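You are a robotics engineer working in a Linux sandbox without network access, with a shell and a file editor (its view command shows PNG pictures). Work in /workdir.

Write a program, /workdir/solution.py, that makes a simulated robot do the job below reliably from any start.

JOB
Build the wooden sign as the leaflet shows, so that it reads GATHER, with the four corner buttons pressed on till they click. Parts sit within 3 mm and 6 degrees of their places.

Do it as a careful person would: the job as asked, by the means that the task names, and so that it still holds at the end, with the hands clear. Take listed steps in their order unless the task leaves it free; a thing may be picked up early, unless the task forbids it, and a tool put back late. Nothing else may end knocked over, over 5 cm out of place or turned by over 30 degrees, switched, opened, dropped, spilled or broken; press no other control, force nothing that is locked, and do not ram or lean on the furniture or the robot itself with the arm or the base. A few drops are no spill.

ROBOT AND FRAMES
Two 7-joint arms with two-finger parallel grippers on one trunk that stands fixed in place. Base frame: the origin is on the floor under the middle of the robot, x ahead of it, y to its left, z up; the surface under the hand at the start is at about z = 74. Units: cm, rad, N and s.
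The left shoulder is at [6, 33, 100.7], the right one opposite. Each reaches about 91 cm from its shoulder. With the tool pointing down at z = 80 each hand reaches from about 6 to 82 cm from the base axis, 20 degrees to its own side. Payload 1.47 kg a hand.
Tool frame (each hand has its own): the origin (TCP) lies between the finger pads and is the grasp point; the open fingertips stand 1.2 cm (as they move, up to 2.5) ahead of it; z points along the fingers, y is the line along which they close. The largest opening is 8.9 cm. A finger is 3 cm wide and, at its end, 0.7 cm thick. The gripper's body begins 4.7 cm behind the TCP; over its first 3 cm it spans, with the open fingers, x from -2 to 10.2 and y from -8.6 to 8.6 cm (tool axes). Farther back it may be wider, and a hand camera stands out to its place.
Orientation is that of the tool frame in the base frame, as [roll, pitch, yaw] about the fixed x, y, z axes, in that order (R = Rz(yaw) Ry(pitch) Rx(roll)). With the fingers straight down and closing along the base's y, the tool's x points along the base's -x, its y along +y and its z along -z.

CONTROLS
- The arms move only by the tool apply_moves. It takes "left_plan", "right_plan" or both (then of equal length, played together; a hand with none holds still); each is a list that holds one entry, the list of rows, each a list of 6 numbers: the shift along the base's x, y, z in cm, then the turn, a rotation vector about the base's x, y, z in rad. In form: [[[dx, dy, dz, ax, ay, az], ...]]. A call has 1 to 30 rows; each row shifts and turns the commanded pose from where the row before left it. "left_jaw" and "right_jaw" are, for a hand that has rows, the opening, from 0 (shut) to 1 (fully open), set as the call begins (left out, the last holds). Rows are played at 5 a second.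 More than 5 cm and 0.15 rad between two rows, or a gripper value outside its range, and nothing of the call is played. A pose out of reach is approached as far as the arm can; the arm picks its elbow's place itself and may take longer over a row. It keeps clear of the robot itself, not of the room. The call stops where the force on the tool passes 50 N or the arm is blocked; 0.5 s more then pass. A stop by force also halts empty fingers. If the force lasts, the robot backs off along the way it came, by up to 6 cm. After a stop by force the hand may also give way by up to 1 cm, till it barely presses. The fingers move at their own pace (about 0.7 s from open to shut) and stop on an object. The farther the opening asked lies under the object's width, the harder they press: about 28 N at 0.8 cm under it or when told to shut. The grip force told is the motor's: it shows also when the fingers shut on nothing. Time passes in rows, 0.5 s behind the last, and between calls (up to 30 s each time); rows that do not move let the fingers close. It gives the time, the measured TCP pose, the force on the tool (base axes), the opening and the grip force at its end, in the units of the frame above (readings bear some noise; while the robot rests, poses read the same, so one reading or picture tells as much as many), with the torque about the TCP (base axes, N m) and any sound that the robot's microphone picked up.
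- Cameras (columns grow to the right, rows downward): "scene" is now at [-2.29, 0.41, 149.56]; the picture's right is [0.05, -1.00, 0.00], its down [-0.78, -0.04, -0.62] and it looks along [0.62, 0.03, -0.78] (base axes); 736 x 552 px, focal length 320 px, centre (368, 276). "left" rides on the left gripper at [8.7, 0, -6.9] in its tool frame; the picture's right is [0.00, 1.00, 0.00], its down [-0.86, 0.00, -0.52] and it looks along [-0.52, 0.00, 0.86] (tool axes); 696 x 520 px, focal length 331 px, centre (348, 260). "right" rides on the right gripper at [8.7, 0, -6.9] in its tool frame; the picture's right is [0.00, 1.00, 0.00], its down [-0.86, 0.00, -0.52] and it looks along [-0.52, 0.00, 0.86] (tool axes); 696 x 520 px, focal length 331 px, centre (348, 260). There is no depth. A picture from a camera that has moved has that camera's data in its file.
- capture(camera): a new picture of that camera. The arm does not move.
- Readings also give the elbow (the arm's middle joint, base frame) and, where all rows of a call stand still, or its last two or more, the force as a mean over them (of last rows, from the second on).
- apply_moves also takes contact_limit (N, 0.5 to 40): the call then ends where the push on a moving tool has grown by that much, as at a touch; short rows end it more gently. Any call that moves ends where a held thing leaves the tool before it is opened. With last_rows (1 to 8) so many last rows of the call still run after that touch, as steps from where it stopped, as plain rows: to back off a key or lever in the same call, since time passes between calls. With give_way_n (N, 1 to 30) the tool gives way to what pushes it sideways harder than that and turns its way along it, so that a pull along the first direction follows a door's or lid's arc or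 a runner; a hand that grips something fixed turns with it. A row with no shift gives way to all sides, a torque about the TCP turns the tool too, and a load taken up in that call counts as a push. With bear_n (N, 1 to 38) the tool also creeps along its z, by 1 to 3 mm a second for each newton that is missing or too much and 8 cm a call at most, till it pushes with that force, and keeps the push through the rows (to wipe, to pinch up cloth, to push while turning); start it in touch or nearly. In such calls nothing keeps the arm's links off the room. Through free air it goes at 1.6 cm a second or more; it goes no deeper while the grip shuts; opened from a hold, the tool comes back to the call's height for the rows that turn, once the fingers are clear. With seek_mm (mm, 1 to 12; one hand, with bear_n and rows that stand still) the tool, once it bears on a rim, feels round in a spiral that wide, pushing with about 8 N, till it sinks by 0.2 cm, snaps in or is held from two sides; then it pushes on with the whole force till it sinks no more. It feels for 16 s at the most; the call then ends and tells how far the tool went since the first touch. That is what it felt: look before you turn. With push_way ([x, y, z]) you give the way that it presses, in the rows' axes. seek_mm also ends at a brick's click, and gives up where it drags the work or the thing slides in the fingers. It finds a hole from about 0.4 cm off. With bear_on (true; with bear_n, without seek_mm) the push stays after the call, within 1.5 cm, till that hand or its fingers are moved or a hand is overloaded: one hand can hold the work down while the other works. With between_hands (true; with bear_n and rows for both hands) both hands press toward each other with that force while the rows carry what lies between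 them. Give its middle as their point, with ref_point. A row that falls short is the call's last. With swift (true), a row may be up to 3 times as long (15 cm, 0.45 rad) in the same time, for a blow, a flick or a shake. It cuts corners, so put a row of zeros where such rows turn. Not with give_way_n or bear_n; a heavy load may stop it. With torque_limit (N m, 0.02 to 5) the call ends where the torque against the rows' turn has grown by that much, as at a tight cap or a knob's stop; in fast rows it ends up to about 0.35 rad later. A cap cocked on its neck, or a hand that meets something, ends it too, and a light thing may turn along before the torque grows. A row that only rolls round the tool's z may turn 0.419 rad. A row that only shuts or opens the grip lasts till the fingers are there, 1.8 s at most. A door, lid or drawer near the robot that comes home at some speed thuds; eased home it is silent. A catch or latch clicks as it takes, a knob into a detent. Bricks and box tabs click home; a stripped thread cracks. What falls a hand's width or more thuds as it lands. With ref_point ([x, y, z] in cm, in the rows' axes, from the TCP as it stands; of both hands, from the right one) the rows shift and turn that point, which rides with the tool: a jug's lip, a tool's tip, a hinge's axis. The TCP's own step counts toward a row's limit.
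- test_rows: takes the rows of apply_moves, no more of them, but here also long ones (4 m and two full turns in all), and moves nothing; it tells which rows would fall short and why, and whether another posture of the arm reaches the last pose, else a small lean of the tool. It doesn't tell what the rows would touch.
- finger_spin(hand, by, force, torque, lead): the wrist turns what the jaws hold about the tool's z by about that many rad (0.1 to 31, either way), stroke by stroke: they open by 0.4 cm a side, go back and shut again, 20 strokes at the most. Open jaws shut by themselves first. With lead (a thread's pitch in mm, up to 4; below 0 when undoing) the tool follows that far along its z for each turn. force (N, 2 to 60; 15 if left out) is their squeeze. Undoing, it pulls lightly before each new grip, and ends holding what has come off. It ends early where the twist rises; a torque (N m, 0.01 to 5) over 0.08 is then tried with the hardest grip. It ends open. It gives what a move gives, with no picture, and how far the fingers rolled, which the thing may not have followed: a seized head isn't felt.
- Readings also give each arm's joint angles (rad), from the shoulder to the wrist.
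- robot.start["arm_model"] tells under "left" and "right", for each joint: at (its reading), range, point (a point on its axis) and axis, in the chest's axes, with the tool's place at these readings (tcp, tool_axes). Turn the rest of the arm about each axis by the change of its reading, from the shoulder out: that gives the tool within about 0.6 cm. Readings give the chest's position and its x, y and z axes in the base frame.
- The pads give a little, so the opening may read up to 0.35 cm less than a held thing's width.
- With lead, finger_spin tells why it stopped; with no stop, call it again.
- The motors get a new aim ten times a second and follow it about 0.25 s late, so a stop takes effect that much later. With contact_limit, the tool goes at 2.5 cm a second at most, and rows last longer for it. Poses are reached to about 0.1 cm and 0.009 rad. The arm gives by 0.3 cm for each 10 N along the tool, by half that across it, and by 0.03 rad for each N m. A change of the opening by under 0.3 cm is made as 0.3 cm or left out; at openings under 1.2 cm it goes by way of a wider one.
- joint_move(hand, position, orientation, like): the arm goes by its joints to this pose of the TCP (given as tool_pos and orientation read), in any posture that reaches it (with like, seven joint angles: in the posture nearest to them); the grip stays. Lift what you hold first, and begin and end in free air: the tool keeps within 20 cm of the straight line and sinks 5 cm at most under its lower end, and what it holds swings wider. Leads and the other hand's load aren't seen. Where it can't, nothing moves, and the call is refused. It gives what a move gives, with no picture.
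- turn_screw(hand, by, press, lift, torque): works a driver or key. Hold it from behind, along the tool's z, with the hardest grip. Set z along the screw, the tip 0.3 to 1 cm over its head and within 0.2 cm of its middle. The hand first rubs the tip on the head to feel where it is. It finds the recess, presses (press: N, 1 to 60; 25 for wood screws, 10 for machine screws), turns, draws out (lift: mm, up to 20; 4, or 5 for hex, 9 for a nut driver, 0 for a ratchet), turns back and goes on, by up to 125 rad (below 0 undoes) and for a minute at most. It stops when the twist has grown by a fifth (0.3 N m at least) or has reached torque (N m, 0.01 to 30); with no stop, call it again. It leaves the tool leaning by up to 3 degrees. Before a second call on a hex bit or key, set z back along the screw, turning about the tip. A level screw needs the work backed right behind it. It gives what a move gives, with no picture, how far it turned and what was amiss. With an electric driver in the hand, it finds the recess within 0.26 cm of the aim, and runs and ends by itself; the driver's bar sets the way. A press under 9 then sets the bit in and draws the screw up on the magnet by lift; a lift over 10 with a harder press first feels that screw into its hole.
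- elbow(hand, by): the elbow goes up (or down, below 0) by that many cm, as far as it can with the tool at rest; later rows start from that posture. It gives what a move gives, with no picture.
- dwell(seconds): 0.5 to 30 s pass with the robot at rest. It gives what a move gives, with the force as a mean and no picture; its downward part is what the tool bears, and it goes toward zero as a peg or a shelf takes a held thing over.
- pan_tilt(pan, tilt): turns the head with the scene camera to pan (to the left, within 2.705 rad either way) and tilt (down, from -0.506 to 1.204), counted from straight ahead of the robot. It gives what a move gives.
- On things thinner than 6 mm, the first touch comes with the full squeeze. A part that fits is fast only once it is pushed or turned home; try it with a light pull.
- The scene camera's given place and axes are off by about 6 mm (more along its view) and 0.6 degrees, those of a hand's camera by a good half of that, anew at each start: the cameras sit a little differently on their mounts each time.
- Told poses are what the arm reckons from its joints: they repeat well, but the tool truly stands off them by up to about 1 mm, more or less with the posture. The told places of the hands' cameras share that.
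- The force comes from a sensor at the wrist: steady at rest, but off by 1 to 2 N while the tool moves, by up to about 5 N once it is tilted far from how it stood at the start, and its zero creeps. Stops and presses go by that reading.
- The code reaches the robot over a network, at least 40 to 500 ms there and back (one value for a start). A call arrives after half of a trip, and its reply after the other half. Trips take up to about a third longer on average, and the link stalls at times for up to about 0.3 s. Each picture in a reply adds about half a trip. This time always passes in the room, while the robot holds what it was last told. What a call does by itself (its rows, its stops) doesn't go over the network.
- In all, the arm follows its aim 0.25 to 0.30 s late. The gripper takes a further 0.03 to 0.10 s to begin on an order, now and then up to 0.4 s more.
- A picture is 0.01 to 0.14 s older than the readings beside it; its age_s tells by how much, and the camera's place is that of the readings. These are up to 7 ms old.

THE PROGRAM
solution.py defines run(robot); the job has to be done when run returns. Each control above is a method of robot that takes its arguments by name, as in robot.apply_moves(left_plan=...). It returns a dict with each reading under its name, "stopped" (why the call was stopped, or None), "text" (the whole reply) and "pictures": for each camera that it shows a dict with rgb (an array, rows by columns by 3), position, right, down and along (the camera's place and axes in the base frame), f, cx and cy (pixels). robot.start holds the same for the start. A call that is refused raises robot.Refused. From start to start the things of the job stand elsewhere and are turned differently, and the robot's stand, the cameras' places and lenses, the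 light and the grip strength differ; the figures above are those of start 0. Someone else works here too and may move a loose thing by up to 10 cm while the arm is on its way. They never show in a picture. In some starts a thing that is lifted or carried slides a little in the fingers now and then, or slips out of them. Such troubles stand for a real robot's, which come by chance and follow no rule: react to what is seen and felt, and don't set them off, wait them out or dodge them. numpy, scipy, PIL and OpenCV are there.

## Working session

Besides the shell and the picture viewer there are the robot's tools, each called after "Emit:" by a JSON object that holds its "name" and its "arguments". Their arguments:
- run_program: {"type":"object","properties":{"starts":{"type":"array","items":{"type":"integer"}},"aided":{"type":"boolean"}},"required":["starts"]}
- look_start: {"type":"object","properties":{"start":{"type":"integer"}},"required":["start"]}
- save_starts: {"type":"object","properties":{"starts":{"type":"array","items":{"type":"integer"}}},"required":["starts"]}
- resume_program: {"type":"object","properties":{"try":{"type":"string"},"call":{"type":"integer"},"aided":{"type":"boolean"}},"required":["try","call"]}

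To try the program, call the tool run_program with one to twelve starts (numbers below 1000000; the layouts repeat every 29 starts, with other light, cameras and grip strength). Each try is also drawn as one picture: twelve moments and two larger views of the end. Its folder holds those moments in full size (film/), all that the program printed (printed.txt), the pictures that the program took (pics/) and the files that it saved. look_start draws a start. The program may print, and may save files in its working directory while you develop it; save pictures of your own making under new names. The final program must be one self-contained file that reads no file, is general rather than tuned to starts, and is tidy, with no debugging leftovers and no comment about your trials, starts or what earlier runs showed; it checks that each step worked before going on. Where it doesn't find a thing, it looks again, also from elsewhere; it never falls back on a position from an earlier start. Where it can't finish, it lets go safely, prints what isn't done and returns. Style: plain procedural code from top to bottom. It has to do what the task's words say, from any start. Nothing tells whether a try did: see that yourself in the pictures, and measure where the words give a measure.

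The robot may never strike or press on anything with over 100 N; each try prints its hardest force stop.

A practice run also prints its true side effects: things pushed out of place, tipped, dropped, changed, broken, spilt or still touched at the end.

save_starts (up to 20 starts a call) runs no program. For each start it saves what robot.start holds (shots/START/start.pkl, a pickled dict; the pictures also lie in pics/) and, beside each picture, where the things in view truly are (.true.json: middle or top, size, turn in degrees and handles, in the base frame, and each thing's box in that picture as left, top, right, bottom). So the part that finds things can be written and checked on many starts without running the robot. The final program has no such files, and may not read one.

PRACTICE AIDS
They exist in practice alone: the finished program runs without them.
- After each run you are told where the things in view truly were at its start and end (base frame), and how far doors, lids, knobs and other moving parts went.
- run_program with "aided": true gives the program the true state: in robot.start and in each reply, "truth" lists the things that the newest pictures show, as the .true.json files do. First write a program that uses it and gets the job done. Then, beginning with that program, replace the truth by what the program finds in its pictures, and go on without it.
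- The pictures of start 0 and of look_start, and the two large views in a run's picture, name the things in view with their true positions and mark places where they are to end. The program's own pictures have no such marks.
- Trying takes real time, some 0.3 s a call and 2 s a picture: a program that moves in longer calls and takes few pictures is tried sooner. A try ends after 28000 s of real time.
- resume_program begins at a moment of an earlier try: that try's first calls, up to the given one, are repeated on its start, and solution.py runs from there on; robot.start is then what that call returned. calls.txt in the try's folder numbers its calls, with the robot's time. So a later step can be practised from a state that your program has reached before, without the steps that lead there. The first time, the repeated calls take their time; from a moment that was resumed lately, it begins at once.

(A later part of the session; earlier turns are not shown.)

```bash
cd /workdir; ls runs | tail -8; wc -l src/*; cat src/1_head.py src/2_shapes.py src/3_see.py
```

```text
011_start38
011_start43
011_start44
011_start46
011_start47
011_start55
012_start2
012_start47
   84 src/1_head.py
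  119 src/2_shapes.py
  193 src/3_see.py
  181 src/4_find.py
  150 src/5_move.py
  228 src/6_plan.py
  313 src/7_work.py
 1268 total
"""Builds the wooden sign GATHER with two arms and their hand cameras.

The parts are found by colour and then measured by fitting their edges to the
pictures; the same fit calibrates the cameras. The backer is drawn to a place
that both arms reach, and the parts go on in the leaflet's order, one hand
placing while the other watches. Lengths are in cm, angles in rad.
"""
import cv2
import numpy as np
from numpy.linalg import inv, norm
from scipy.spatial.transform import Rotation

HANDS = ('left', 'right')
SIDE = {'left': 1, 'right': -1}
OTHER = {'left': 'right', 'right': 'left'}
UP = np.array([0.0, 0.0, 1.0])

now = {}      # the robot, its last reading, the table, the camera mounts, the maps
parts = []    # the parts of the sign, in the order in which they go on


# ---------------------------------------------------------------- poses (4 x 4 matrices)

def frame(place=(0, 0, 0), turn=(0, 0, 0)):
    T = np.eye(4)
    T[:3, :3] = cv2.Rodrigues(np.array(turn, float))[0]
    T[:3, 3] = place
    return T


def flat(x, y, z=0, angle=0):
    return frame((x, y, z), (0, 0, angle))


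def twist(v):
    return frame(v[:3], v[3:])


def turn_of(T):
    return Rotation.from_matrix(T[:3, :3]).as_rotvec()


def angle_of(T):
    """Which way a frame's x points on the table, however it is tipped about its y."""
    return np.arctan2(-T[0, 1], T[1, 1])


def apply(T, points):
    return np.asarray(points, float) @ T[:3, :3].T + T[:3, 3]


def wrap(angle):
    return (angle + np.pi) % (2 * np.pi) - np.pi


def pointing(place, heading, tilt=0):
    """A tool pose: fingers down, camera toward `heading`, fingers swung that way by `tilt`."""
    return flat(*place, heading) @ frame(turn=(0, -tilt, 0)) @ frame(turn=(np.pi, 0, 0))


MOUNT = frame((8.7, 0, -6.9), (0, -0.5435, 0)) @ flat(0, 0, 0, np.pi / 2)


def node(home, slack, parent=None, **more):
    """A pose that fits may shift from `home` in its parent's frame, by about `slack` on each axis."""
    return dict(home=home, shift=np.zeros(6), slack=slack, parent=parent, **more)


def pose(n):
    local = n['home'] @ twist(n['shift'])
    return local if n['parent'] is None else pose(n['parent']) @ local


def rehang(n, parent, home, slack):
    n.update(parent=parent, home=home, shift=np.zeros(6), slack=slack)


LYING = (3, 3, 0.01, 0.001, 0.001, 0.5)
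SEATED = (0.03, 0.03, 0.02, 0.002, 0.001, 0.004)
GRIPPED = (0.15, 0.1, 0.1, 0.015, 0.03, 0.015)
ANYHOW = (1, 1, 1, 0.2, 0.2, 0.2)
ARM = (0.05, 0.05, 0.04, 0.001, 0.001, 0.001)


# ---------------------------------------------------------------- the parts
# A part's x runs along it, the fingers close along its y, and z = 0 is its underside.
# An edge sample is: point, direction, the normals of its two faces, and whether it shows
# as a crease too or only as an outline.

POSTS = [(x, y) for x in (-15, 15) for y in (-6.5, 6.5)]
PEGS = [(-12.67, 1.43), (-10.13, -1.64), (-8.53, -1.85), (-6.28, 1.85), (-3.95, 1.85), (-1.59, -1.85),
        (0.66, 1.85), (3.94, -1.85), (5.26, 1.85), (8.55, -1.85), (9.86, 1.85), (13.14, -1.85)]
OUTLINES = {  # x, y in 0.1 mm, with the letter to the left of each loop
    'G': ['184 192 132 214 72 227 13 230 -52 224 -107 206 -153 174 -187 125 -205 64 -210 -2 -206 -62 -189 -123 '
          '-157 -171 -111 -206 -57 -226 8 -230 72 -228 133 -216 182 -195 182 -82 210 -82 210 6 12 6 12 -82 '
          '42 -82 36 -118 1 -131 -29 -117 -37 -83 -35 89 -25 118 6 128 36 116 43 88 41 54 183 54'],
    'A': ['98 230 -98 230 -188 -131 -210 -131 -210 -230 -25 -230 -25 -131 -56 -131 -47 -87 23 -87 31 -131 '
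          '-2 -131 -2 -230 210 -230 210 -131 189 -131', '-12 100 11 -22 -36 -22'],
    'T': ['210 230 -210 230 -210 85 -112 85 -112 130 -80 130 -80 -131 -118 -131 -118 -230 118 -230 118 -131 '
          '80 -131 80 130 112 130 112 85 210 85'],
    'H': ['210 230 10 230 10 131 35 131 35 44 -35 44 -35 131 -10 131 -10 230 -210 230 -210 131 -184 131 '
          '-184 -131 -210 -131 -210 -230 -10 -230 -10 -131 -35 -131 -35 -36 35 -36 35 -131 10 -131 10 -230 '
          '210 -230 210 -131 184 -131 184 131 210 131'],
    'E': ['210 230 -210 230 -210 131 -180 131 -180 -131 -210 -131 -210 -230 210 -230 210 -38 68 -38 68 -131 '
          '-3 -131 -3 -30 51 -30 51 41 -3 41 -3 131 68 131 68 50 210 50'],
    'R': ['71 230 -210 230 -210 131 -184 131 -184 -131 -210 -131 -210 -230 9 -230 9 -131 -27 -131 -27 -39 '
          '1 -39 29 -52 34 -90 34 -230 210 -230 210 -131 184 -131 184 -79 171 -36 131 -14 167 14 185 59 '
          '188 109 176 165 148 201 111 221', '-27 131 7 131 28 119 32 84 26 49 3 37 -27 37']}
TINTS = {  # log(red / green), log(blue / green) and log(brightness), less the table's
    'backer': (0.16, -0.01, 0.33), 'white slat': (0.07, 0.19, 0.43), 'teal slat': (-0.37, 0.18, 0.05),
    'long rail': (0.37, 0.05, -0.37), 'short rail': (0.37, 0.05, -0.37), 'button': (0.3, -0.55, 0.05),
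    'G': (1.22, 0.24, 0.1), 'A': (0.57, -0.39, 0.3), 'T': (0.17, -0.65, 0.3),
    'H': (-0.51, -0.39, -0.22), 'E': (-0.29, 0.73, 0.1), 'R': (0.47, 0.81, 0.0)}


def edge(a, b, one, two, crease=1, step=0.25):
    a, b = np.array(a, float), np.array(b, float)
    count = max(1, round(norm(b - a) / step))
    along = (np.arange(count)[:, None] + 0.5) / count
    return np.c_[a + along * (b - a), np.tile(np.r_[(b - a) / norm(b - a), one, two, crease], (count, 1))]


def ring(x, y, z, radius, slope_one, slope_two, crease=1):
    angles = np.linspace(0, 2 * np.pi, 12 + int(24 * radius), endpoint=False)
    out = np.c_[np.cos(angles), np.sin(angles), 0 * angles]
    faces = [out * np.cos(slope) + UP * np.sin(slope) for slope in (slope_one, slope_two)]
    return np.c_[out * radius + (x, y, z), np.cross(UP, out), faces[0], faces[1], np.full(len(out), crease)]


def pin(x, y, radius, foot, top, chamfer):
    """An upright cylinder."""
    edges = [ring(x, y, foot, radius, -np.pi / 2, 0),
             ring(x, y, top - chamfer, radius, 0, np.pi / 4, 0),
             ring(x, y, top, radius - chamfer, np.pi / 4, np.pi / 2, 0)]
    for angle in np.linspace(0, 2 * np.pi, 32, endpoint=False):
        one, out, two = ((np.cos(angle + d), np.sin(angle + d), 0) for d in (-np.pi / 32, 0, np.pi / 32))
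        at = np.multiply(out, radius) + (x, y, 0)
        edges.append(edge(at + foot * UP, at + (top - chamfer) * UP, one, two, 0, 0.15))
    return np.vstack(edges)


def holes(places, z, radius):
    return np.vstack([ring(x, y, z, radius, np.pi, np.pi / 2) for x, y in places])


def prism(loop, bottom, top):
    edges = []
    for before, a, b in zip(np.roll(loop, 1, 0), loop, np.roll(loop, -1, 0)):
        last, out = (np.r_[d[1], -d[0], 0] / norm(d) for d in (a - before, b - a))
        step = 0.5 if norm(b - a) > 10 else 0.2
        edges += [edge([*a, top], [*b, top], out, UP, 1, step), edge([*a, bottom], [*b, bottom], out, -UP, 1, step)]
        if np.cross(last, out)[2] > 0:
            edges.append(edge([*a, bottom], [*a, top], last, out, 0))
    return np.vstack(edges)


def oblong(half_x, half_y):
    return np.array([(half_x, half_y), (-half_x, half_y), (-half_x, -half_y), (half_x, -half_y)], float)


def box(half_x, half_y, bottom, top, x=0, y=0):
    return (x - half_x, y - half_y, bottom), (x + half_x, y + half_y, top)


def lapped(half, on_top):
    """A rail whose ends keep only their lower half, or only their upper one."""
    whole = prism(oblong(half, 1), *((0, 0.8) if on_top else (0.8, 1.6)))
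    middle = prism(oblong(half - 2, 1), *((0.8, 1.6) if on_top else (0, 0.8)))
    return np.vstack([whole[(abs(whole[:, 2] - 0.8) > 0.01) | (abs(whole[:, 0]) > half - 2)],
                      middle[(abs(middle[:, 2] - 0.8) > 0.01) | (abs(middle[:, 0]) > half - 2.01)],
                      holes([(1 - half, 0), (half - 1, 0)], 0.8 if on_top else 1.6, 0.425)])


def shape(outline, height, edges, boxes):
    return dict(outline=outline, half=outline.max(0), height=height, edges=np.vstack(edges), boxes=np.array(boxes))


def make_shapes():
    slat, rim = oblong(16, 2.475), ring(0, 0, 0, 1, 0, 0)[:, :2]
    shapes = {
        'backer': shape(oblong(16, 7.5), 0.8,
                        [prism(oblong(16, 7.5), 0, 0.8)] + [pin(x, y, 0.39, 0.8, 4.4, 0.1) for x, y in POSTS]
                        + [pin(x, 0, 0.29, 0.8, 1.75, 0.1) for x in (-15, 15)],
                        [box(16, 7.5, 0, 0.8)] + [box(0.3, 0.3, 0, 4.4, x, y) for x, y in POSTS]),
        'white slat': shape(slat, 1,
                            [prism(slat, 0, 1), holes([(-15, 0), (15, 0)], 1, 0.33)]
                            + [pin(x, y, 0.25, 1, 1.72, 0.12) for x, y in PEGS],
                            [box(16, 2.475, 0, 1)] + [box(0.2, 0.2, 0, 1.7, x, y) for x, y in PEGS]),
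        'teal slat': shape(slat, 1, [prism(slat, 0, 1), holes([(-15, -1.5), (15, -1.5)], 1, 0.43)],
                           [box(16, 2.475, 0, 1)]),
        'long rail': shape(oblong(16, 1), 1.6, [lapped(16, True)], [box(16, 1, 0, 0.8), box(14, 1, 0, 1.6)]),
        'short rail': shape(oblong(7.5, 1), 1.6, [lapped(7.5, False)], [box(7.5, 1, 0.8, 1.6), box(5.5, 1, 0, 1.6)]),
        'button': shape(rim, 1.6, [ring(0, 0, 0, 1, -np.pi / 2, 0), pin(0, 0, 1, 0, 1.6, 0)],
                        [box(0.9, 0.4, 0, 1.6), box(0.4, 0.9, 0, 1.6), box(0.7, 0.7, 0, 1.6)])}
    for letter, texts in OUTLINES.items():
        loops = [np.array(text.split(), float).reshape(-1, 2) / 100 for text in texts]
        shapes[letter] = shape(loops[0], 1.6, [prism(loop, 0, 1.6) for loop in loops], [box(2.1, 2.3, 0, 1.6)])
    return shapes


SHAPES = make_shapes()


# ---------------------------------------------------------------- pictures and edge fits

def make_view(hand, picture, opening):
    """A picture, as a node for the tool's pose with the images that the searches need."""
    told = np.eye(4)
    told[:3] = np.c_[picture['right'], picture['down'], picture['along'], picture['position']]
    told = frame(told[:3, 3], turn_of(told))
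    image = cv2.GaussianBlur(picture['rgb'].astype(np.float32), (0, 0), 0.7)
    gx, gy = cv2.Scharr(image, -1, 1, 0) / 32, cv2.Scharr(image, -1, 0, 1) / 32
    level = cv2.GaussianBlur(image.mean(2), (0, 0), 2) + 30
    slopes = np.dstack([(gx * gx).sum(2), (gx * gy).sum(2), (gy * gy).sum(2), level])
    xx, xy, yy, _ = cv2.split(cv2.GaussianBlur(slopes, (0, 0), 1.2))
    grain = np.dstack([xx - yy, 2 * xy]) / (xx + yy + (0.04 * level) ** 2)[..., None]
    red, green, blue = cv2.split(np.log(image + 4))
    tint = np.dstack([red - green, blue - green, np.maximum(np.maximum(red, green), blue)])
    return node(told @ inv(MOUNT), ARM, hand=hand, focal=picture['f'], opening=opening,
                centre=np.array([picture['cx'], picture['cy']], float), slopes=slopes, grain=grain, tint=tint)


def camera(view):
    return pose(view) @ pose(now['mounts'][view['hand']])


def project(view, points):
    seen = apply(inv(camera(view)), points)
    return seen[..., :2] / np.maximum(seen[..., 2:], 1e-3) * view['focal'] + view['centre']


def sample(image, pixels):
    """The image's values at these places, zero outside it."""
    places = pixels.reshape(-1, 2).clip(-9, 9999).astype(np.float32) - 0.5
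    padded = np.pad(places, ((0, 1024 - len(places) % 1024), (0, 0))).reshape(-1, 1024, 2)
    values = cv2.remap(image, padded, None, cv2.INTER_LINEAR)
    return values.reshape(padded.size // 2, -1)[:len(places)].reshape(pixels.shape[:-1] + image.shape[2:])


def hand_boxes(opening):
    """Fingers, knuckles and body of a gripper in its tool frame."""
    tip, half = fingertip(opening), opening / 2
    boxes = [box(3.8, 6.5, -14, -4.7)]
    for s in (-1, 1):
        boxes += [box(1.55, 0.4, tip - 1.2, tip, 0, s * (half + 0.4)),
                  box(1.6, 0.7, tip - 4.5, tip - 1, 0, s * (half + 0.7)),
                  box(1.9, 1.4, -4.7, tip - 3.6, 0, s * (half + 1.4)),
                  box(1.2, 2.8, -4.7, tip - 5.2, 0, s * (half + 2.8))]
    return np.array(boxes)


def fingertip(opening):
    """How far the fingertips stand ahead of the TCP."""
    return np.sqrt(5.5 ** 2 - (opening / 2 - 0.87) ** 2) - 3


def hidden(eye, points, solids):
    """Which points lie behind one of the solids, each a pose with its boxes."""
    behind = np.zeros(len(points), bool)
    for T, boxes in solids:
        local = apply(inv(T), points)
        ray = apply(inv(T), eye) - local + 1e-9
        for low, high in boxes:
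            one, two = (low + 0.03 - local) / ray, (high - 0.03 - local) / ray
            enter, leave = np.minimum(one, two).max(1), np.maximum(one, two).min(1)
            behind |= (leave > np.maximum(enter, 0.004)) & (enter < 1)
    return behind


def solids_but(part, view):
    """What may hide this part: the parts that stand near it or high, and the grippers."""
    solids = [(pose(view), hand_boxes(view['opening']))]
    for other in parts:
        if other is part or other['state'] == 'lost':
            continue
        if other['state'] == 'held' and other['parent'] is not view:
            solids.append((pose(other['parent']), hand_boxes(other['parent']['opening'])))
        if other['state'] != 'loose' or part['state'] != 'loose' or other['kind'] == 'backer':
            solids.append((pose(other), SHAPES[other['kind']]['boxes'][:5]))
    if part['state'] == 'held' and part['parent'] is not view:
        solids.append((pose(part['parent']), hand_boxes(part['parent']['opening'])))
    return solids


def showing(view, part, T):
    """The edge samples that this view would show of the part at pose T, with their pixels and normals."""
    form, eye = SHAPES[part['kind']], camera(view)[:3, 3]
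    edges = form['edges']
    ray = apply(inv(T), eye) - edges[:, :3]
    ray /= norm(ray, axis=1)[:, None]
    one, two = (edges[:, 6:9] * ray).sum(1) > 0, (edges[:, 9:12] * ray).sum(1) > 0
    edges = edges[((one ^ two) | one & two & (edges[:, 12] > 0)) & (abs((edges[:, 3:6] * ray).sum(1)) < 0.97)]
    pixels = project(view, apply(T, edges[:, :3]))
    edges = edges[(abs(pixels - view['centre']) < view['centre'] - 6).all(1)]
    if len(edges):
        edges = edges[~hidden(eye, apply(T, edges[:, :3]), solids_but(part, view) + [(T, form['boxes'])])]
    points = apply(T, edges[:, :3])
    pixels = project(view, points)
    along = project(view, points + 0.01 * edges[:, 3:6] @ T[:3, :3].T) - pixels
    return points, pixels, np.c_[-along[:, 1], along[:, 0]] / norm(along, axis=1)[:, None]


def measure(view, part, reach):
    """For each edge sample: its point, how many pixels off the picture's edge lies, how clear
    that edge is, and how the sample's pixel goes along the normal as its point moves."""
    points, pixels, normals = showing(view, part, pose(part))
    steps = np.arange(-reach - 1, reach + 1.01, 0.5)
    xx, xy, yy, level = np.moveaxis(sample(view['slopes'], pixels[:, None] + steps[:, None] * normals[:, None]), 2, 0)
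    a, b = normals[:, :1], normals[:, 1:]
    across = np.maximum(xx * a * a + 2 * xy * a * b + yy * b * b, 0)
    slope = np.sqrt(across)
    clear = np.clip((slope / (level + 1e-6) - 0.015) / 0.05, 0, 1) * (across > 0.7 * (xx + yy))
    peak = np.zeros(slope.shape)
    peak[:, 2:-2] = (slope[:, 2:-2] >= slope[:, 1:-3]) & (slope[:, 2:-2] > slope[:, 3:-1])
    merit = peak * clear * slope / (slope + 0.05 * level + 1e-6) * np.exp(-0.5 * (steps / reach) ** 2)
    each, best = np.arange(len(points)), merit.argmax(1).clip(2, len(steps) - 3)
    before, top, after = slope[each, best - 2], slope[each, best], slope[each, best + 2]
    off = steps[best] + np.clip((after - before) / np.maximum(4 * top - 2 * before - 2 * after, 1e-6), -0.5, 0.5)
    C = camera(view)
    seen = apply(inv(C), points)
    rate = np.c_[normals, -(normals * seen[:, :2]).sum(1) / seen[:, 2]] * view['focal'] / seen[:, 2:]
    return points, off, (peak * clear)[each, best], rate @ C[:3, :3].T


def leverage(T, points, rates):
    """How the samples' pixels go as they are twisted in frame T."""
    local = rates @ T[:3, :3]
    return np.c_[local, np.cross(apply(inv(T), points), local)]


def fit(views, things, free, reaches=(4, 2.5, 1.5, 1.5)):
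    """Shifts the free nodes till the things' edges lie on those in the views."""
    column = {id(n): 6 * i for i, n in enumerate(free)}
    stiffness = np.concatenate([n['slack'] for n in free]) ** -2.0
    for reach in reaches:
        batches = []
        for view in views:
            for part in things:
                points, off, weight, rates = measure(view, part, reach)
                links, link = [(view, -1, pose(view)), (now['mounts'][view['hand']], -1, camera(view))], part
                while link is not None:
                    links.append((link, 1, pose(link)))
                    link = link['parent']
                levers = {}
                for link, sign, T in links:
                    if id(link) in column:
                        levers[column[id(link)]] = levers.get(column[id(link)], 0) + sign * leverage(T, points, rates)
                if levers and len(points):
                    index = np.concatenate([np.arange(c, c + 6) for c in levers])
                    batches.append((index, np.hstack(list(levers.values())), off, weight))
        shifts = np.concatenate([n['shift'] for n in free])
        step = np.zeros(len(shifts))
        for _ in range(5):
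            normal, pull = np.diag(stiffness), -stiffness * shifts
            for index, J, off, weight in batches:
                weighted = J.T * (weight / (1 + ((off - J @ step[index]) / (0.35 * reach)) ** 2))
                normal[np.ix_(index, index)] += weighted @ J
                pull[index] += weighted @ off
            step = np.linalg.solve(normal, pull)
        for n, change in zip(free, step.reshape(-1, 6)):
            n['shift'] = n['shift'] + change


def agreement(views, part, lengthwise=True):
    """The share of the part's edges that the views bear out, for the worse of its x and y, or its y alone."""
    found, total = np.zeros(2), np.full(2, 2.0)
    for view in views:
        points, off, weight, rates = measure(view, part, 2)
        share = (rates @ pose(part)[:3, :2] / norm(rates, axis=1)[:, None]) ** 2
        found += ((weight > 0.1) & (abs(off) < 1)) @ share
        total += share.sum(0)
    return (found / total)[0 if lengthwise else 1:].min()


def best_pose(views, part, bases, shifts):
    """Of the poses `base @ twist(shift)`, the one whose edges run most like the views' grain."""
    moves = np.array([twist(shift) for shift in shifts])
    scores = np.zeros((len(bases), len(moves)))
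    for score, T in zip(scores, bases):
        count = 20
        for view in views:
            points, _, normals = showing(view, part, T)
            thin = 1 + len(points) // 400
            local, (a, b) = apply(inv(T), points[::thin]), normals[::thin].T
            moved = apply(T, local @ moves[:, :3, :3].transpose(0, 2, 1) + moves[:, None, :3, 3])
            score += (sample(view['grain'], project(view, moved)) * np.c_[a * a - b * b, 2 * a * b]).sum((1, 2))
            count += len(local)
        score /= count
    base, move = np.unravel_index(scores.argmax(), scores.shape)
    return bases[base] @ moves[move]


def lattice(*axes):
    return np.stack(np.meshgrid(*axes, indexing='ij'), -1).reshape(-1, len(axes))
```

```bash
cd /workdir; cat src/4_find.py src/5_move.py
```

```text
# ---------------------------------------------------------------- finding things on the table

CELL = 0.4
CORNER = np.array([24.0, -88.0])
CELLS = CORNER + CELL * lattice(np.arange(210), np.arange(440)).reshape(210, 440, 2)
TINT_WEIGHTS = np.array([1, 1, 0.35])


def on_table(x, y, angle=0):
    return pose(now['table']) @ flat(x, y, 0, angle)


def spot_of(T):
    """x, y and angle on the table."""
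    local = inv(pose(now['table'])) @ T
    return np.array([local[0, 3], local[1, 3], angle_of(local)])


def lay(part, T):
    """Notes the part as lying flat on the table."""
    rehang(part, now['table'], flat(*spot_of(T)[:2], 0, spot_of(T)[2]), LYING)
    part['state'] = 'loose'


def from_above(view, height):
    """The view's tints over the table's cells at this height, and which cells it shows."""
    points = apply(pose(now['table']), np.dstack([CELLS, np.full(CELLS.shape[:2], height)]))
    pixels = project(view, points)
    shown = (abs(pixels - view['centre']) < view['centre'] - 3).all(2)
    gripper = hand_boxes(view['opening']) + np.array([[-0.35], [0.35]])
    shown[shown] = ~hidden(camera(view)[:3, 3], points[shown], [(pose(view), gripper)])
    return sample(view['tint'], pixels), shown


def mosaic(views, height, likeness):
    """The mean over the views of `likeness` of each cell's tint."""
    total, count = np.zeros(CELLS.shape[:2], np.float32), 1e-3
    for view in views:
        tints, shown = from_above(view, height)
        total += shown * likeness((tints - now['table tint'][view['hand']]) * TINT_WEIGHTS)
        count = count + shown
    return (total / count).astype(np.float32)


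def like_part(tints, kind):
    wanted = TINTS[kind] * TINT_WEIGHTS
    size = norm(tints, axis=2) + 1e-6
    apart = np.arccos(np.clip(tints @ wanted / size / norm(wanted), -1, 1))
    return np.exp(-(apart / 0.5) ** 2 - (np.log(size / norm(wanted)) / 0.8) ** 2)


def like_table(tints):
    return norm(tints * (1, 0.8, 0.25), axis=2) < 0.11


def paint(grid, outline, corner=CORNER):
    cv2.fillConvexPoly(grid, cv2.convexHull(np.int32((outline[:, 1::-1] - corner[::-1]) / CELL * 16)), 1, shift=4)


def footprint(kind, spot):
    outline = SHAPES[kind]['outline']
    return apply(flat(*spot[:2], 0, spot[2]), np.c_[outline, 0 * outline[:, 0]])[:, :2]


def distance_to(cells):
    return cv2.distanceTransform(np.uint8(cells == 0), cv2.DIST_L2, 5) * CELL


def covered(but=()):
    """The cells under the parts that lie on the table."""
    grid = np.zeros(CELLS.shape[:2], np.uint8)
    for part in parts:
        if part['state'] == 'loose' and not any(part is other for other in but):
            paint(grid, footprint(part['kind'], spot_of(pose(part))))
    return grid


def map_table(views):
    """Learns the table's tint, its extent, and where on it something other than a part stands."""
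    middle = (abs(CELLS - (65, 0)) < (20, 42)).all(2)
    now['table tint'] = {}
    for hand in HANDS:
        seen = [from_above(view, 0) for view in views if view['hand'] == hand]
        now['table tint'][hand] = np.median(np.vstack([tints[shown & middle] for tints, shown in seen]), 0)
    bare = cv2.morphologyEx(np.uint8(mosaic(views, 0, like_table) > 0.5), cv2.MORPH_OPEN, np.ones((3, 3)))
    _, labels, stats, _ = cv2.connectedComponentsWithStats(bare)
    bare = np.isin(labels, 1 + np.flatnonzero(stats[1:, cv2.CC_STAT_AREA] > 1000))
    now['top'] = np.zeros(bare.shape, np.uint8)
    paint(now['top'], CELLS[bare])
    now['bare'] = bare


def colour_matches(views, part):
    """Poses at which the colours fit the part, the best first."""
    kind = part['kind']
    evidence = mosaic(views, SHAPES[kind]['height'] - 0.2, lambda tints: like_part(tints, kind))
    evidence *= (distance_to(covered([part])) > 0.5) & (distance_to(now['top']) < 2)
    radius = int(norm(SHAPES[kind]['half']) / CELL) + 5
    angles = np.arange(0, np.pi, 0.5 / norm(SHAPES[kind]['half']))
    scores = []
    for angle in angles:
        inside = np.zeros((2 * radius + 1, 2 * radius + 1), np.uint8)
        paint(inside, footprint(kind, (0, 0, angle)), np.full(2, -radius * CELL))
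        around = abs(distance_to(inside) - 0.9) < 0.45
        scores.append(cv2.filter2D(evidence, -1, inside / inside.sum() - 0.8 * around / around.sum()))
    score, turn, matches = np.max(scores, 0), np.argmax(scores, 0), []
    while score.max() > 0.12 and len(matches) < 6:
        cell = np.unravel_index(score.argmax(), score.shape)
        matches.append(on_table(*CELLS[cell], angles[turn[cell]]))
        score[norm(CELLS - CELLS[cell], axis=2) < 1.8] = 0
    return matches


def nearest_views(views, part, count=3):
    """The views that show the part best."""
    def worth(view):
        return len(showing(view, part, pose(part))[0]) / norm(camera(view)[:3, 3] - pose(part)[:3, 3])
    return sorted(views, key=worth, reverse=True)[:count]


def home_in(views, part, any_way_round):
    """Fits a part that lies within a centimetre of where it is noted; tells how well it agrees."""
    kind, T = part['kind'], pose(part)
    size, near = norm(SHAPES[kind]['half']), np.arange(-0.8, 0.81, 0.16)
    turns = np.arange(-3, 4) * 0.17 / size if kind != 'button' else [0]
    ways = [0]
    if any_way_round and kind in OUTLINES:
        ways = np.linspace(0, 2 * np.pi, 16, endpoint=False)
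    elif any_way_round and kind in ('white slat', 'teal slat'):
        ways = [0, np.pi]
    lay(part, best_pose(views, part, [T @ flat(0, 0, 0, way) for way in ways], lattice(near, near, [0], [0], [0], turns)))
    fit(views, [part], [part], (3, 2, 1.5))
    if len(ways) > 1:
        tried = []
        for T in (pose(part), pose(part) @ flat(0, 0, 0, np.pi)):
            lay(part, T)
            fit(views, [part], [part], (2, 1.5))
            tried.append((closeness(views, part), pose(part)))
        lay(part, max(tried, key=lambda entry: entry[0])[1])
    lay(part, pose(part))
    return agreement(views, part)


def closeness(views, part):
    """How snugly the edges lie on the views' edges, to tell one way round from the other."""
    measured = [measure(view, part, 2) for view in views]
    return np.concatenate([[0]] + [weight * np.exp(-(off / 0.6) ** 2) for _, off, weight, _ in measured]).mean()


def search(views, part):
    """Looks for the part anywhere on the table in these views."""
    for T in colour_matches(views, part):
        lay(part, T)
        if home_in(nearest_views(views, part), part, True) > 0.45:
            return True
    part['state'] = 'lost'
    return False


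def by_size():
    return sorted(parts, key=lambda part: -SHAPES[part['kind']]['half'].prod())


def calibrate(views):
    """Finds how the cameras sit on the hands and how high the table is, from the large parts."""
    large = []
    for part in by_size():
        if SHAPES[part['kind']]['half'][0] > 7:
            for T in colour_matches(views, part)[:1]:
                lay(part, T)
                large.append(part)
    rig = [now['table'], *now['mounts'].values()]
    fit(views, large, large + rig, (12, 9, 6, 4))
    for part in large:
        home_in(nearest_views(views, part), part, True)
    fit(views, large, large + rig + views, (4, 3, 2, 1.5))
    for part in large:
        if agreement(nearest_views(views, part), part) < 0.45:
            part['state'] = 'lost'


# ---------------------------------------------------------------- moving the arms

STILL = [0.0] * 6
WIDEST = 8.9
STEP, TURN_STEP = 0.1, np.radians(0.5)    # the finest steps that the arms make


def reading(hand, name):
    return now['reading'][f'{hand}_{name}']


def tool(hand):
    return frame(reading(hand, 'tool_pos'), Rotation.from_euler('xyz', reading(hand, 'orientation')).as_rotvec())


def raised(T, height):
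    return flat(0, 0, height) @ T


def shoulder(hand):
    return np.array([6, 33 * SIDE[hand], 100.7])


def bearing(hand, T):
    return np.arctan2(*(T[:3, 3] - shoulder(hand))[1::-1])


def strain(hand, T):
    """How awkward a tool pose is for the arm: 0 is easy, infinite is out of reach."""
    x, y, z = (T[:3, 3] - 24.7 * T[:3, 2] - shoulder(hand)) @ T[:3, :3]
    stretch, roll = np.hypot(np.hypot(x, y) - 7.6, z), abs(np.arctan2(y, x))
    if not 18 < stretch < 63.6 or roll > 2.6 or SIDE[hand] * T[1, 3] < -22:
        return np.inf
    return max(0, stretch - 61.5) * 0.5 + max(0, roll - 2.1) * 2


def rows_to(hand, goal, pace):
    """Rows along a straight line, turning the way round that the wrist allows."""
    start = tool(hand)
    first, last = angle_of(start) + np.pi, angle_of(goal) + np.pi
    joint = SIDE[hand] * reading(hand, 'joint angles')[6]
    roll = wrap(first - bearing(hand, start))
    if abs(roll) > 2.5:
        roll = joint + wrap(roll - joint)
    swing = bearing(hand, goal) + wrap(last - bearing(hand, goal)) - bearing(hand, start) - roll
    upright = flat(0, 0, 0, -first) @ start
    lean, shift = turn_of(flat(0, 0, 0, -last) @ goal @ inv(upright)), goal[:3, 3] - start[:3, 3]
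    count = int(max(norm(shift), 33 * np.hypot(swing, norm(lean))) / pace) + 1
    turns = [flat(0, 0, 0, first + swing * s) @ frame(turn=lean * s) @ upright for s in np.linspace(0, 1, count + 1)]
    return [np.r_[shift / count, turn_of(b @ inv(a))] for a, b in zip(turns, turns[1:])]


def play(hand, rows, opening=None, **options):
    """Plays the rows and lets the arm settle; tells whether nothing stopped it."""
    rows = [[float(value) for value in row] for row in rows] + [STILL] * 2
    if opening is not None:
        options[hand + '_jaw'] = float(min(opening / WIDEST, 1))
    for first in range(0, len(rows), 30):
        now['reading'] = now['robot'].apply_moves(**{hand + '_plan': [rows[first:first + 30]]}, **options)
        if now['reading']['stopped']:
            return False
    return True


def travel(hand, goal, opening=None, pace=4.4, **options):
    """Tells whether the tool got there."""
    play(hand, rows_to(hand, goal, pace), opening, **options)
    return norm((tool(hand) - goal)[:3, 3]) < 0.5 and norm(turn_of(tool(hand) @ inv(goal))) < 0.03


def rise(hand, height, pace=1.5, **options):
    """Goes straight up, or down, by a whole number of steps."""
    count = int(abs(height) / pace) + 1
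    return play(hand, [(0, 0, round(height / STEP) * STEP / count, 0, 0, 0)] * count, **options)


def set_jaw(hand, opening):
    now['reading'] = now['robot'].apply_moves(**{hand + '_plan': [[STILL]], hand + '_jaw': float(min(opening / WIDEST, 1))})
    play(hand, [])


def rest(hand):
    """Takes an empty hand up and out of the way, with the elbow high again."""
    place = pointing((36, 44 * SIDE[hand], 102), 0.3 * SIDE[hand], 0.2)
    clear = pose(now['table'])[2, 3] + 12 - tool(hand)[2, 3]
    if clear > 0:
        rise(hand, clear, 3)
    travel(hand, place, WIDEST)
    try:
        now['reading'] = now['robot'].joint_move(
            hand=hand, position=place[:3, 3].tolist(), like=[0, -0.7, 0, 2.5, 0, 1.1, 0],
            orientation=Rotation.from_matrix(place[:3, :3]).as_euler('xyz').tolist())
    except now['robot'].Refused:
        pass


def look(hand):
    view = make_view(hand, now['robot'].capture(camera=hand)['pictures'][hand], reading(hand, 'grip_width'))
    for part in parts:
        if part['state'] == 'held' and part['parent']['hand'] == hand:
            part['parent'] = view
    return view


def look_from(hand, x, y, height, heading, tilt):
    """Takes a picture with the camera at this place over the table; y and heading are to the hand's own side."""
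    T = pointing((0, 0, 0), heading * SIDE[hand], tilt)
    T[:3, 3] = on_table(x, y * SIDE[hand])[:3, 3] + height * UP - (T @ MOUNT)[:3, 3]
    travel(hand, T, WIDEST)
    return look(hand)


def tour(stations):
    """Pictures of the table from these stations, taken by one hand after the other."""
    views = []
    for hand in HANDS:
        views += [look_from(hand, *station) for station in stations]
        rest(hand)
    return views


OVERVIEW = [(52, 47, 36, 0.2, 0.4), (74, 42, 33, 0, 0.54), (70, 12, 34, -0.3, 0.54), (50, 14, 30, -0.3, 0.3)]
ALL_ROUND = [(55, 20, 24, 1.3, 0), (60, 12, 22, 0.9, 0.6), (58, 4, 24, -2, 0.1), (56, 22, 22, -1.8, 0.7)]
CLOSER = [(50, 50, 22, 0.8, 0.1), (70, 50, 22, 0.5, 0.5), (80, 30, 24, 0, 0.7), (72, 8, 22, -0.4, 0.6),
          (58, 28, 20, -1.2, 0.3), (48, 8, 22, -1.2, 0.1)]


def take_stock(views):
    """Brings the noted places of the loose parts up to date, looking closer for any that are missing."""
    for part in by_size():
        if part['state'] == 'loose' and home_in(nearest_views(views, part), part, False) < 0.45:
            part['state'] = 'lost'
    for again in (False, True):
        if again and any(part['state'] == 'lost' for part in parts):
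            views = views + tour(CLOSER)
        for part in by_size():
            if part['state'] == 'lost':
                search(views, part)


def survey():
    now['mounts'] = {hand: node(MOUNT, (0.5, 0.5, 0.5, 0.01, 0.01, 0.01)) for hand in HANDS}
    views = tour(OVERVIEW + ALL_ROUND)
    map_table(views)
    calibrate(views)
    take_stock(views)
    fixed = np.uint8(~now['bare'] & (distance_to(covered()) > 2.5))
    now['off limits'] = cv2.morphologyEx(fixed, cv2.MORPH_OPEN, np.ones((4, 4))) | (now['top'] == 0)
```

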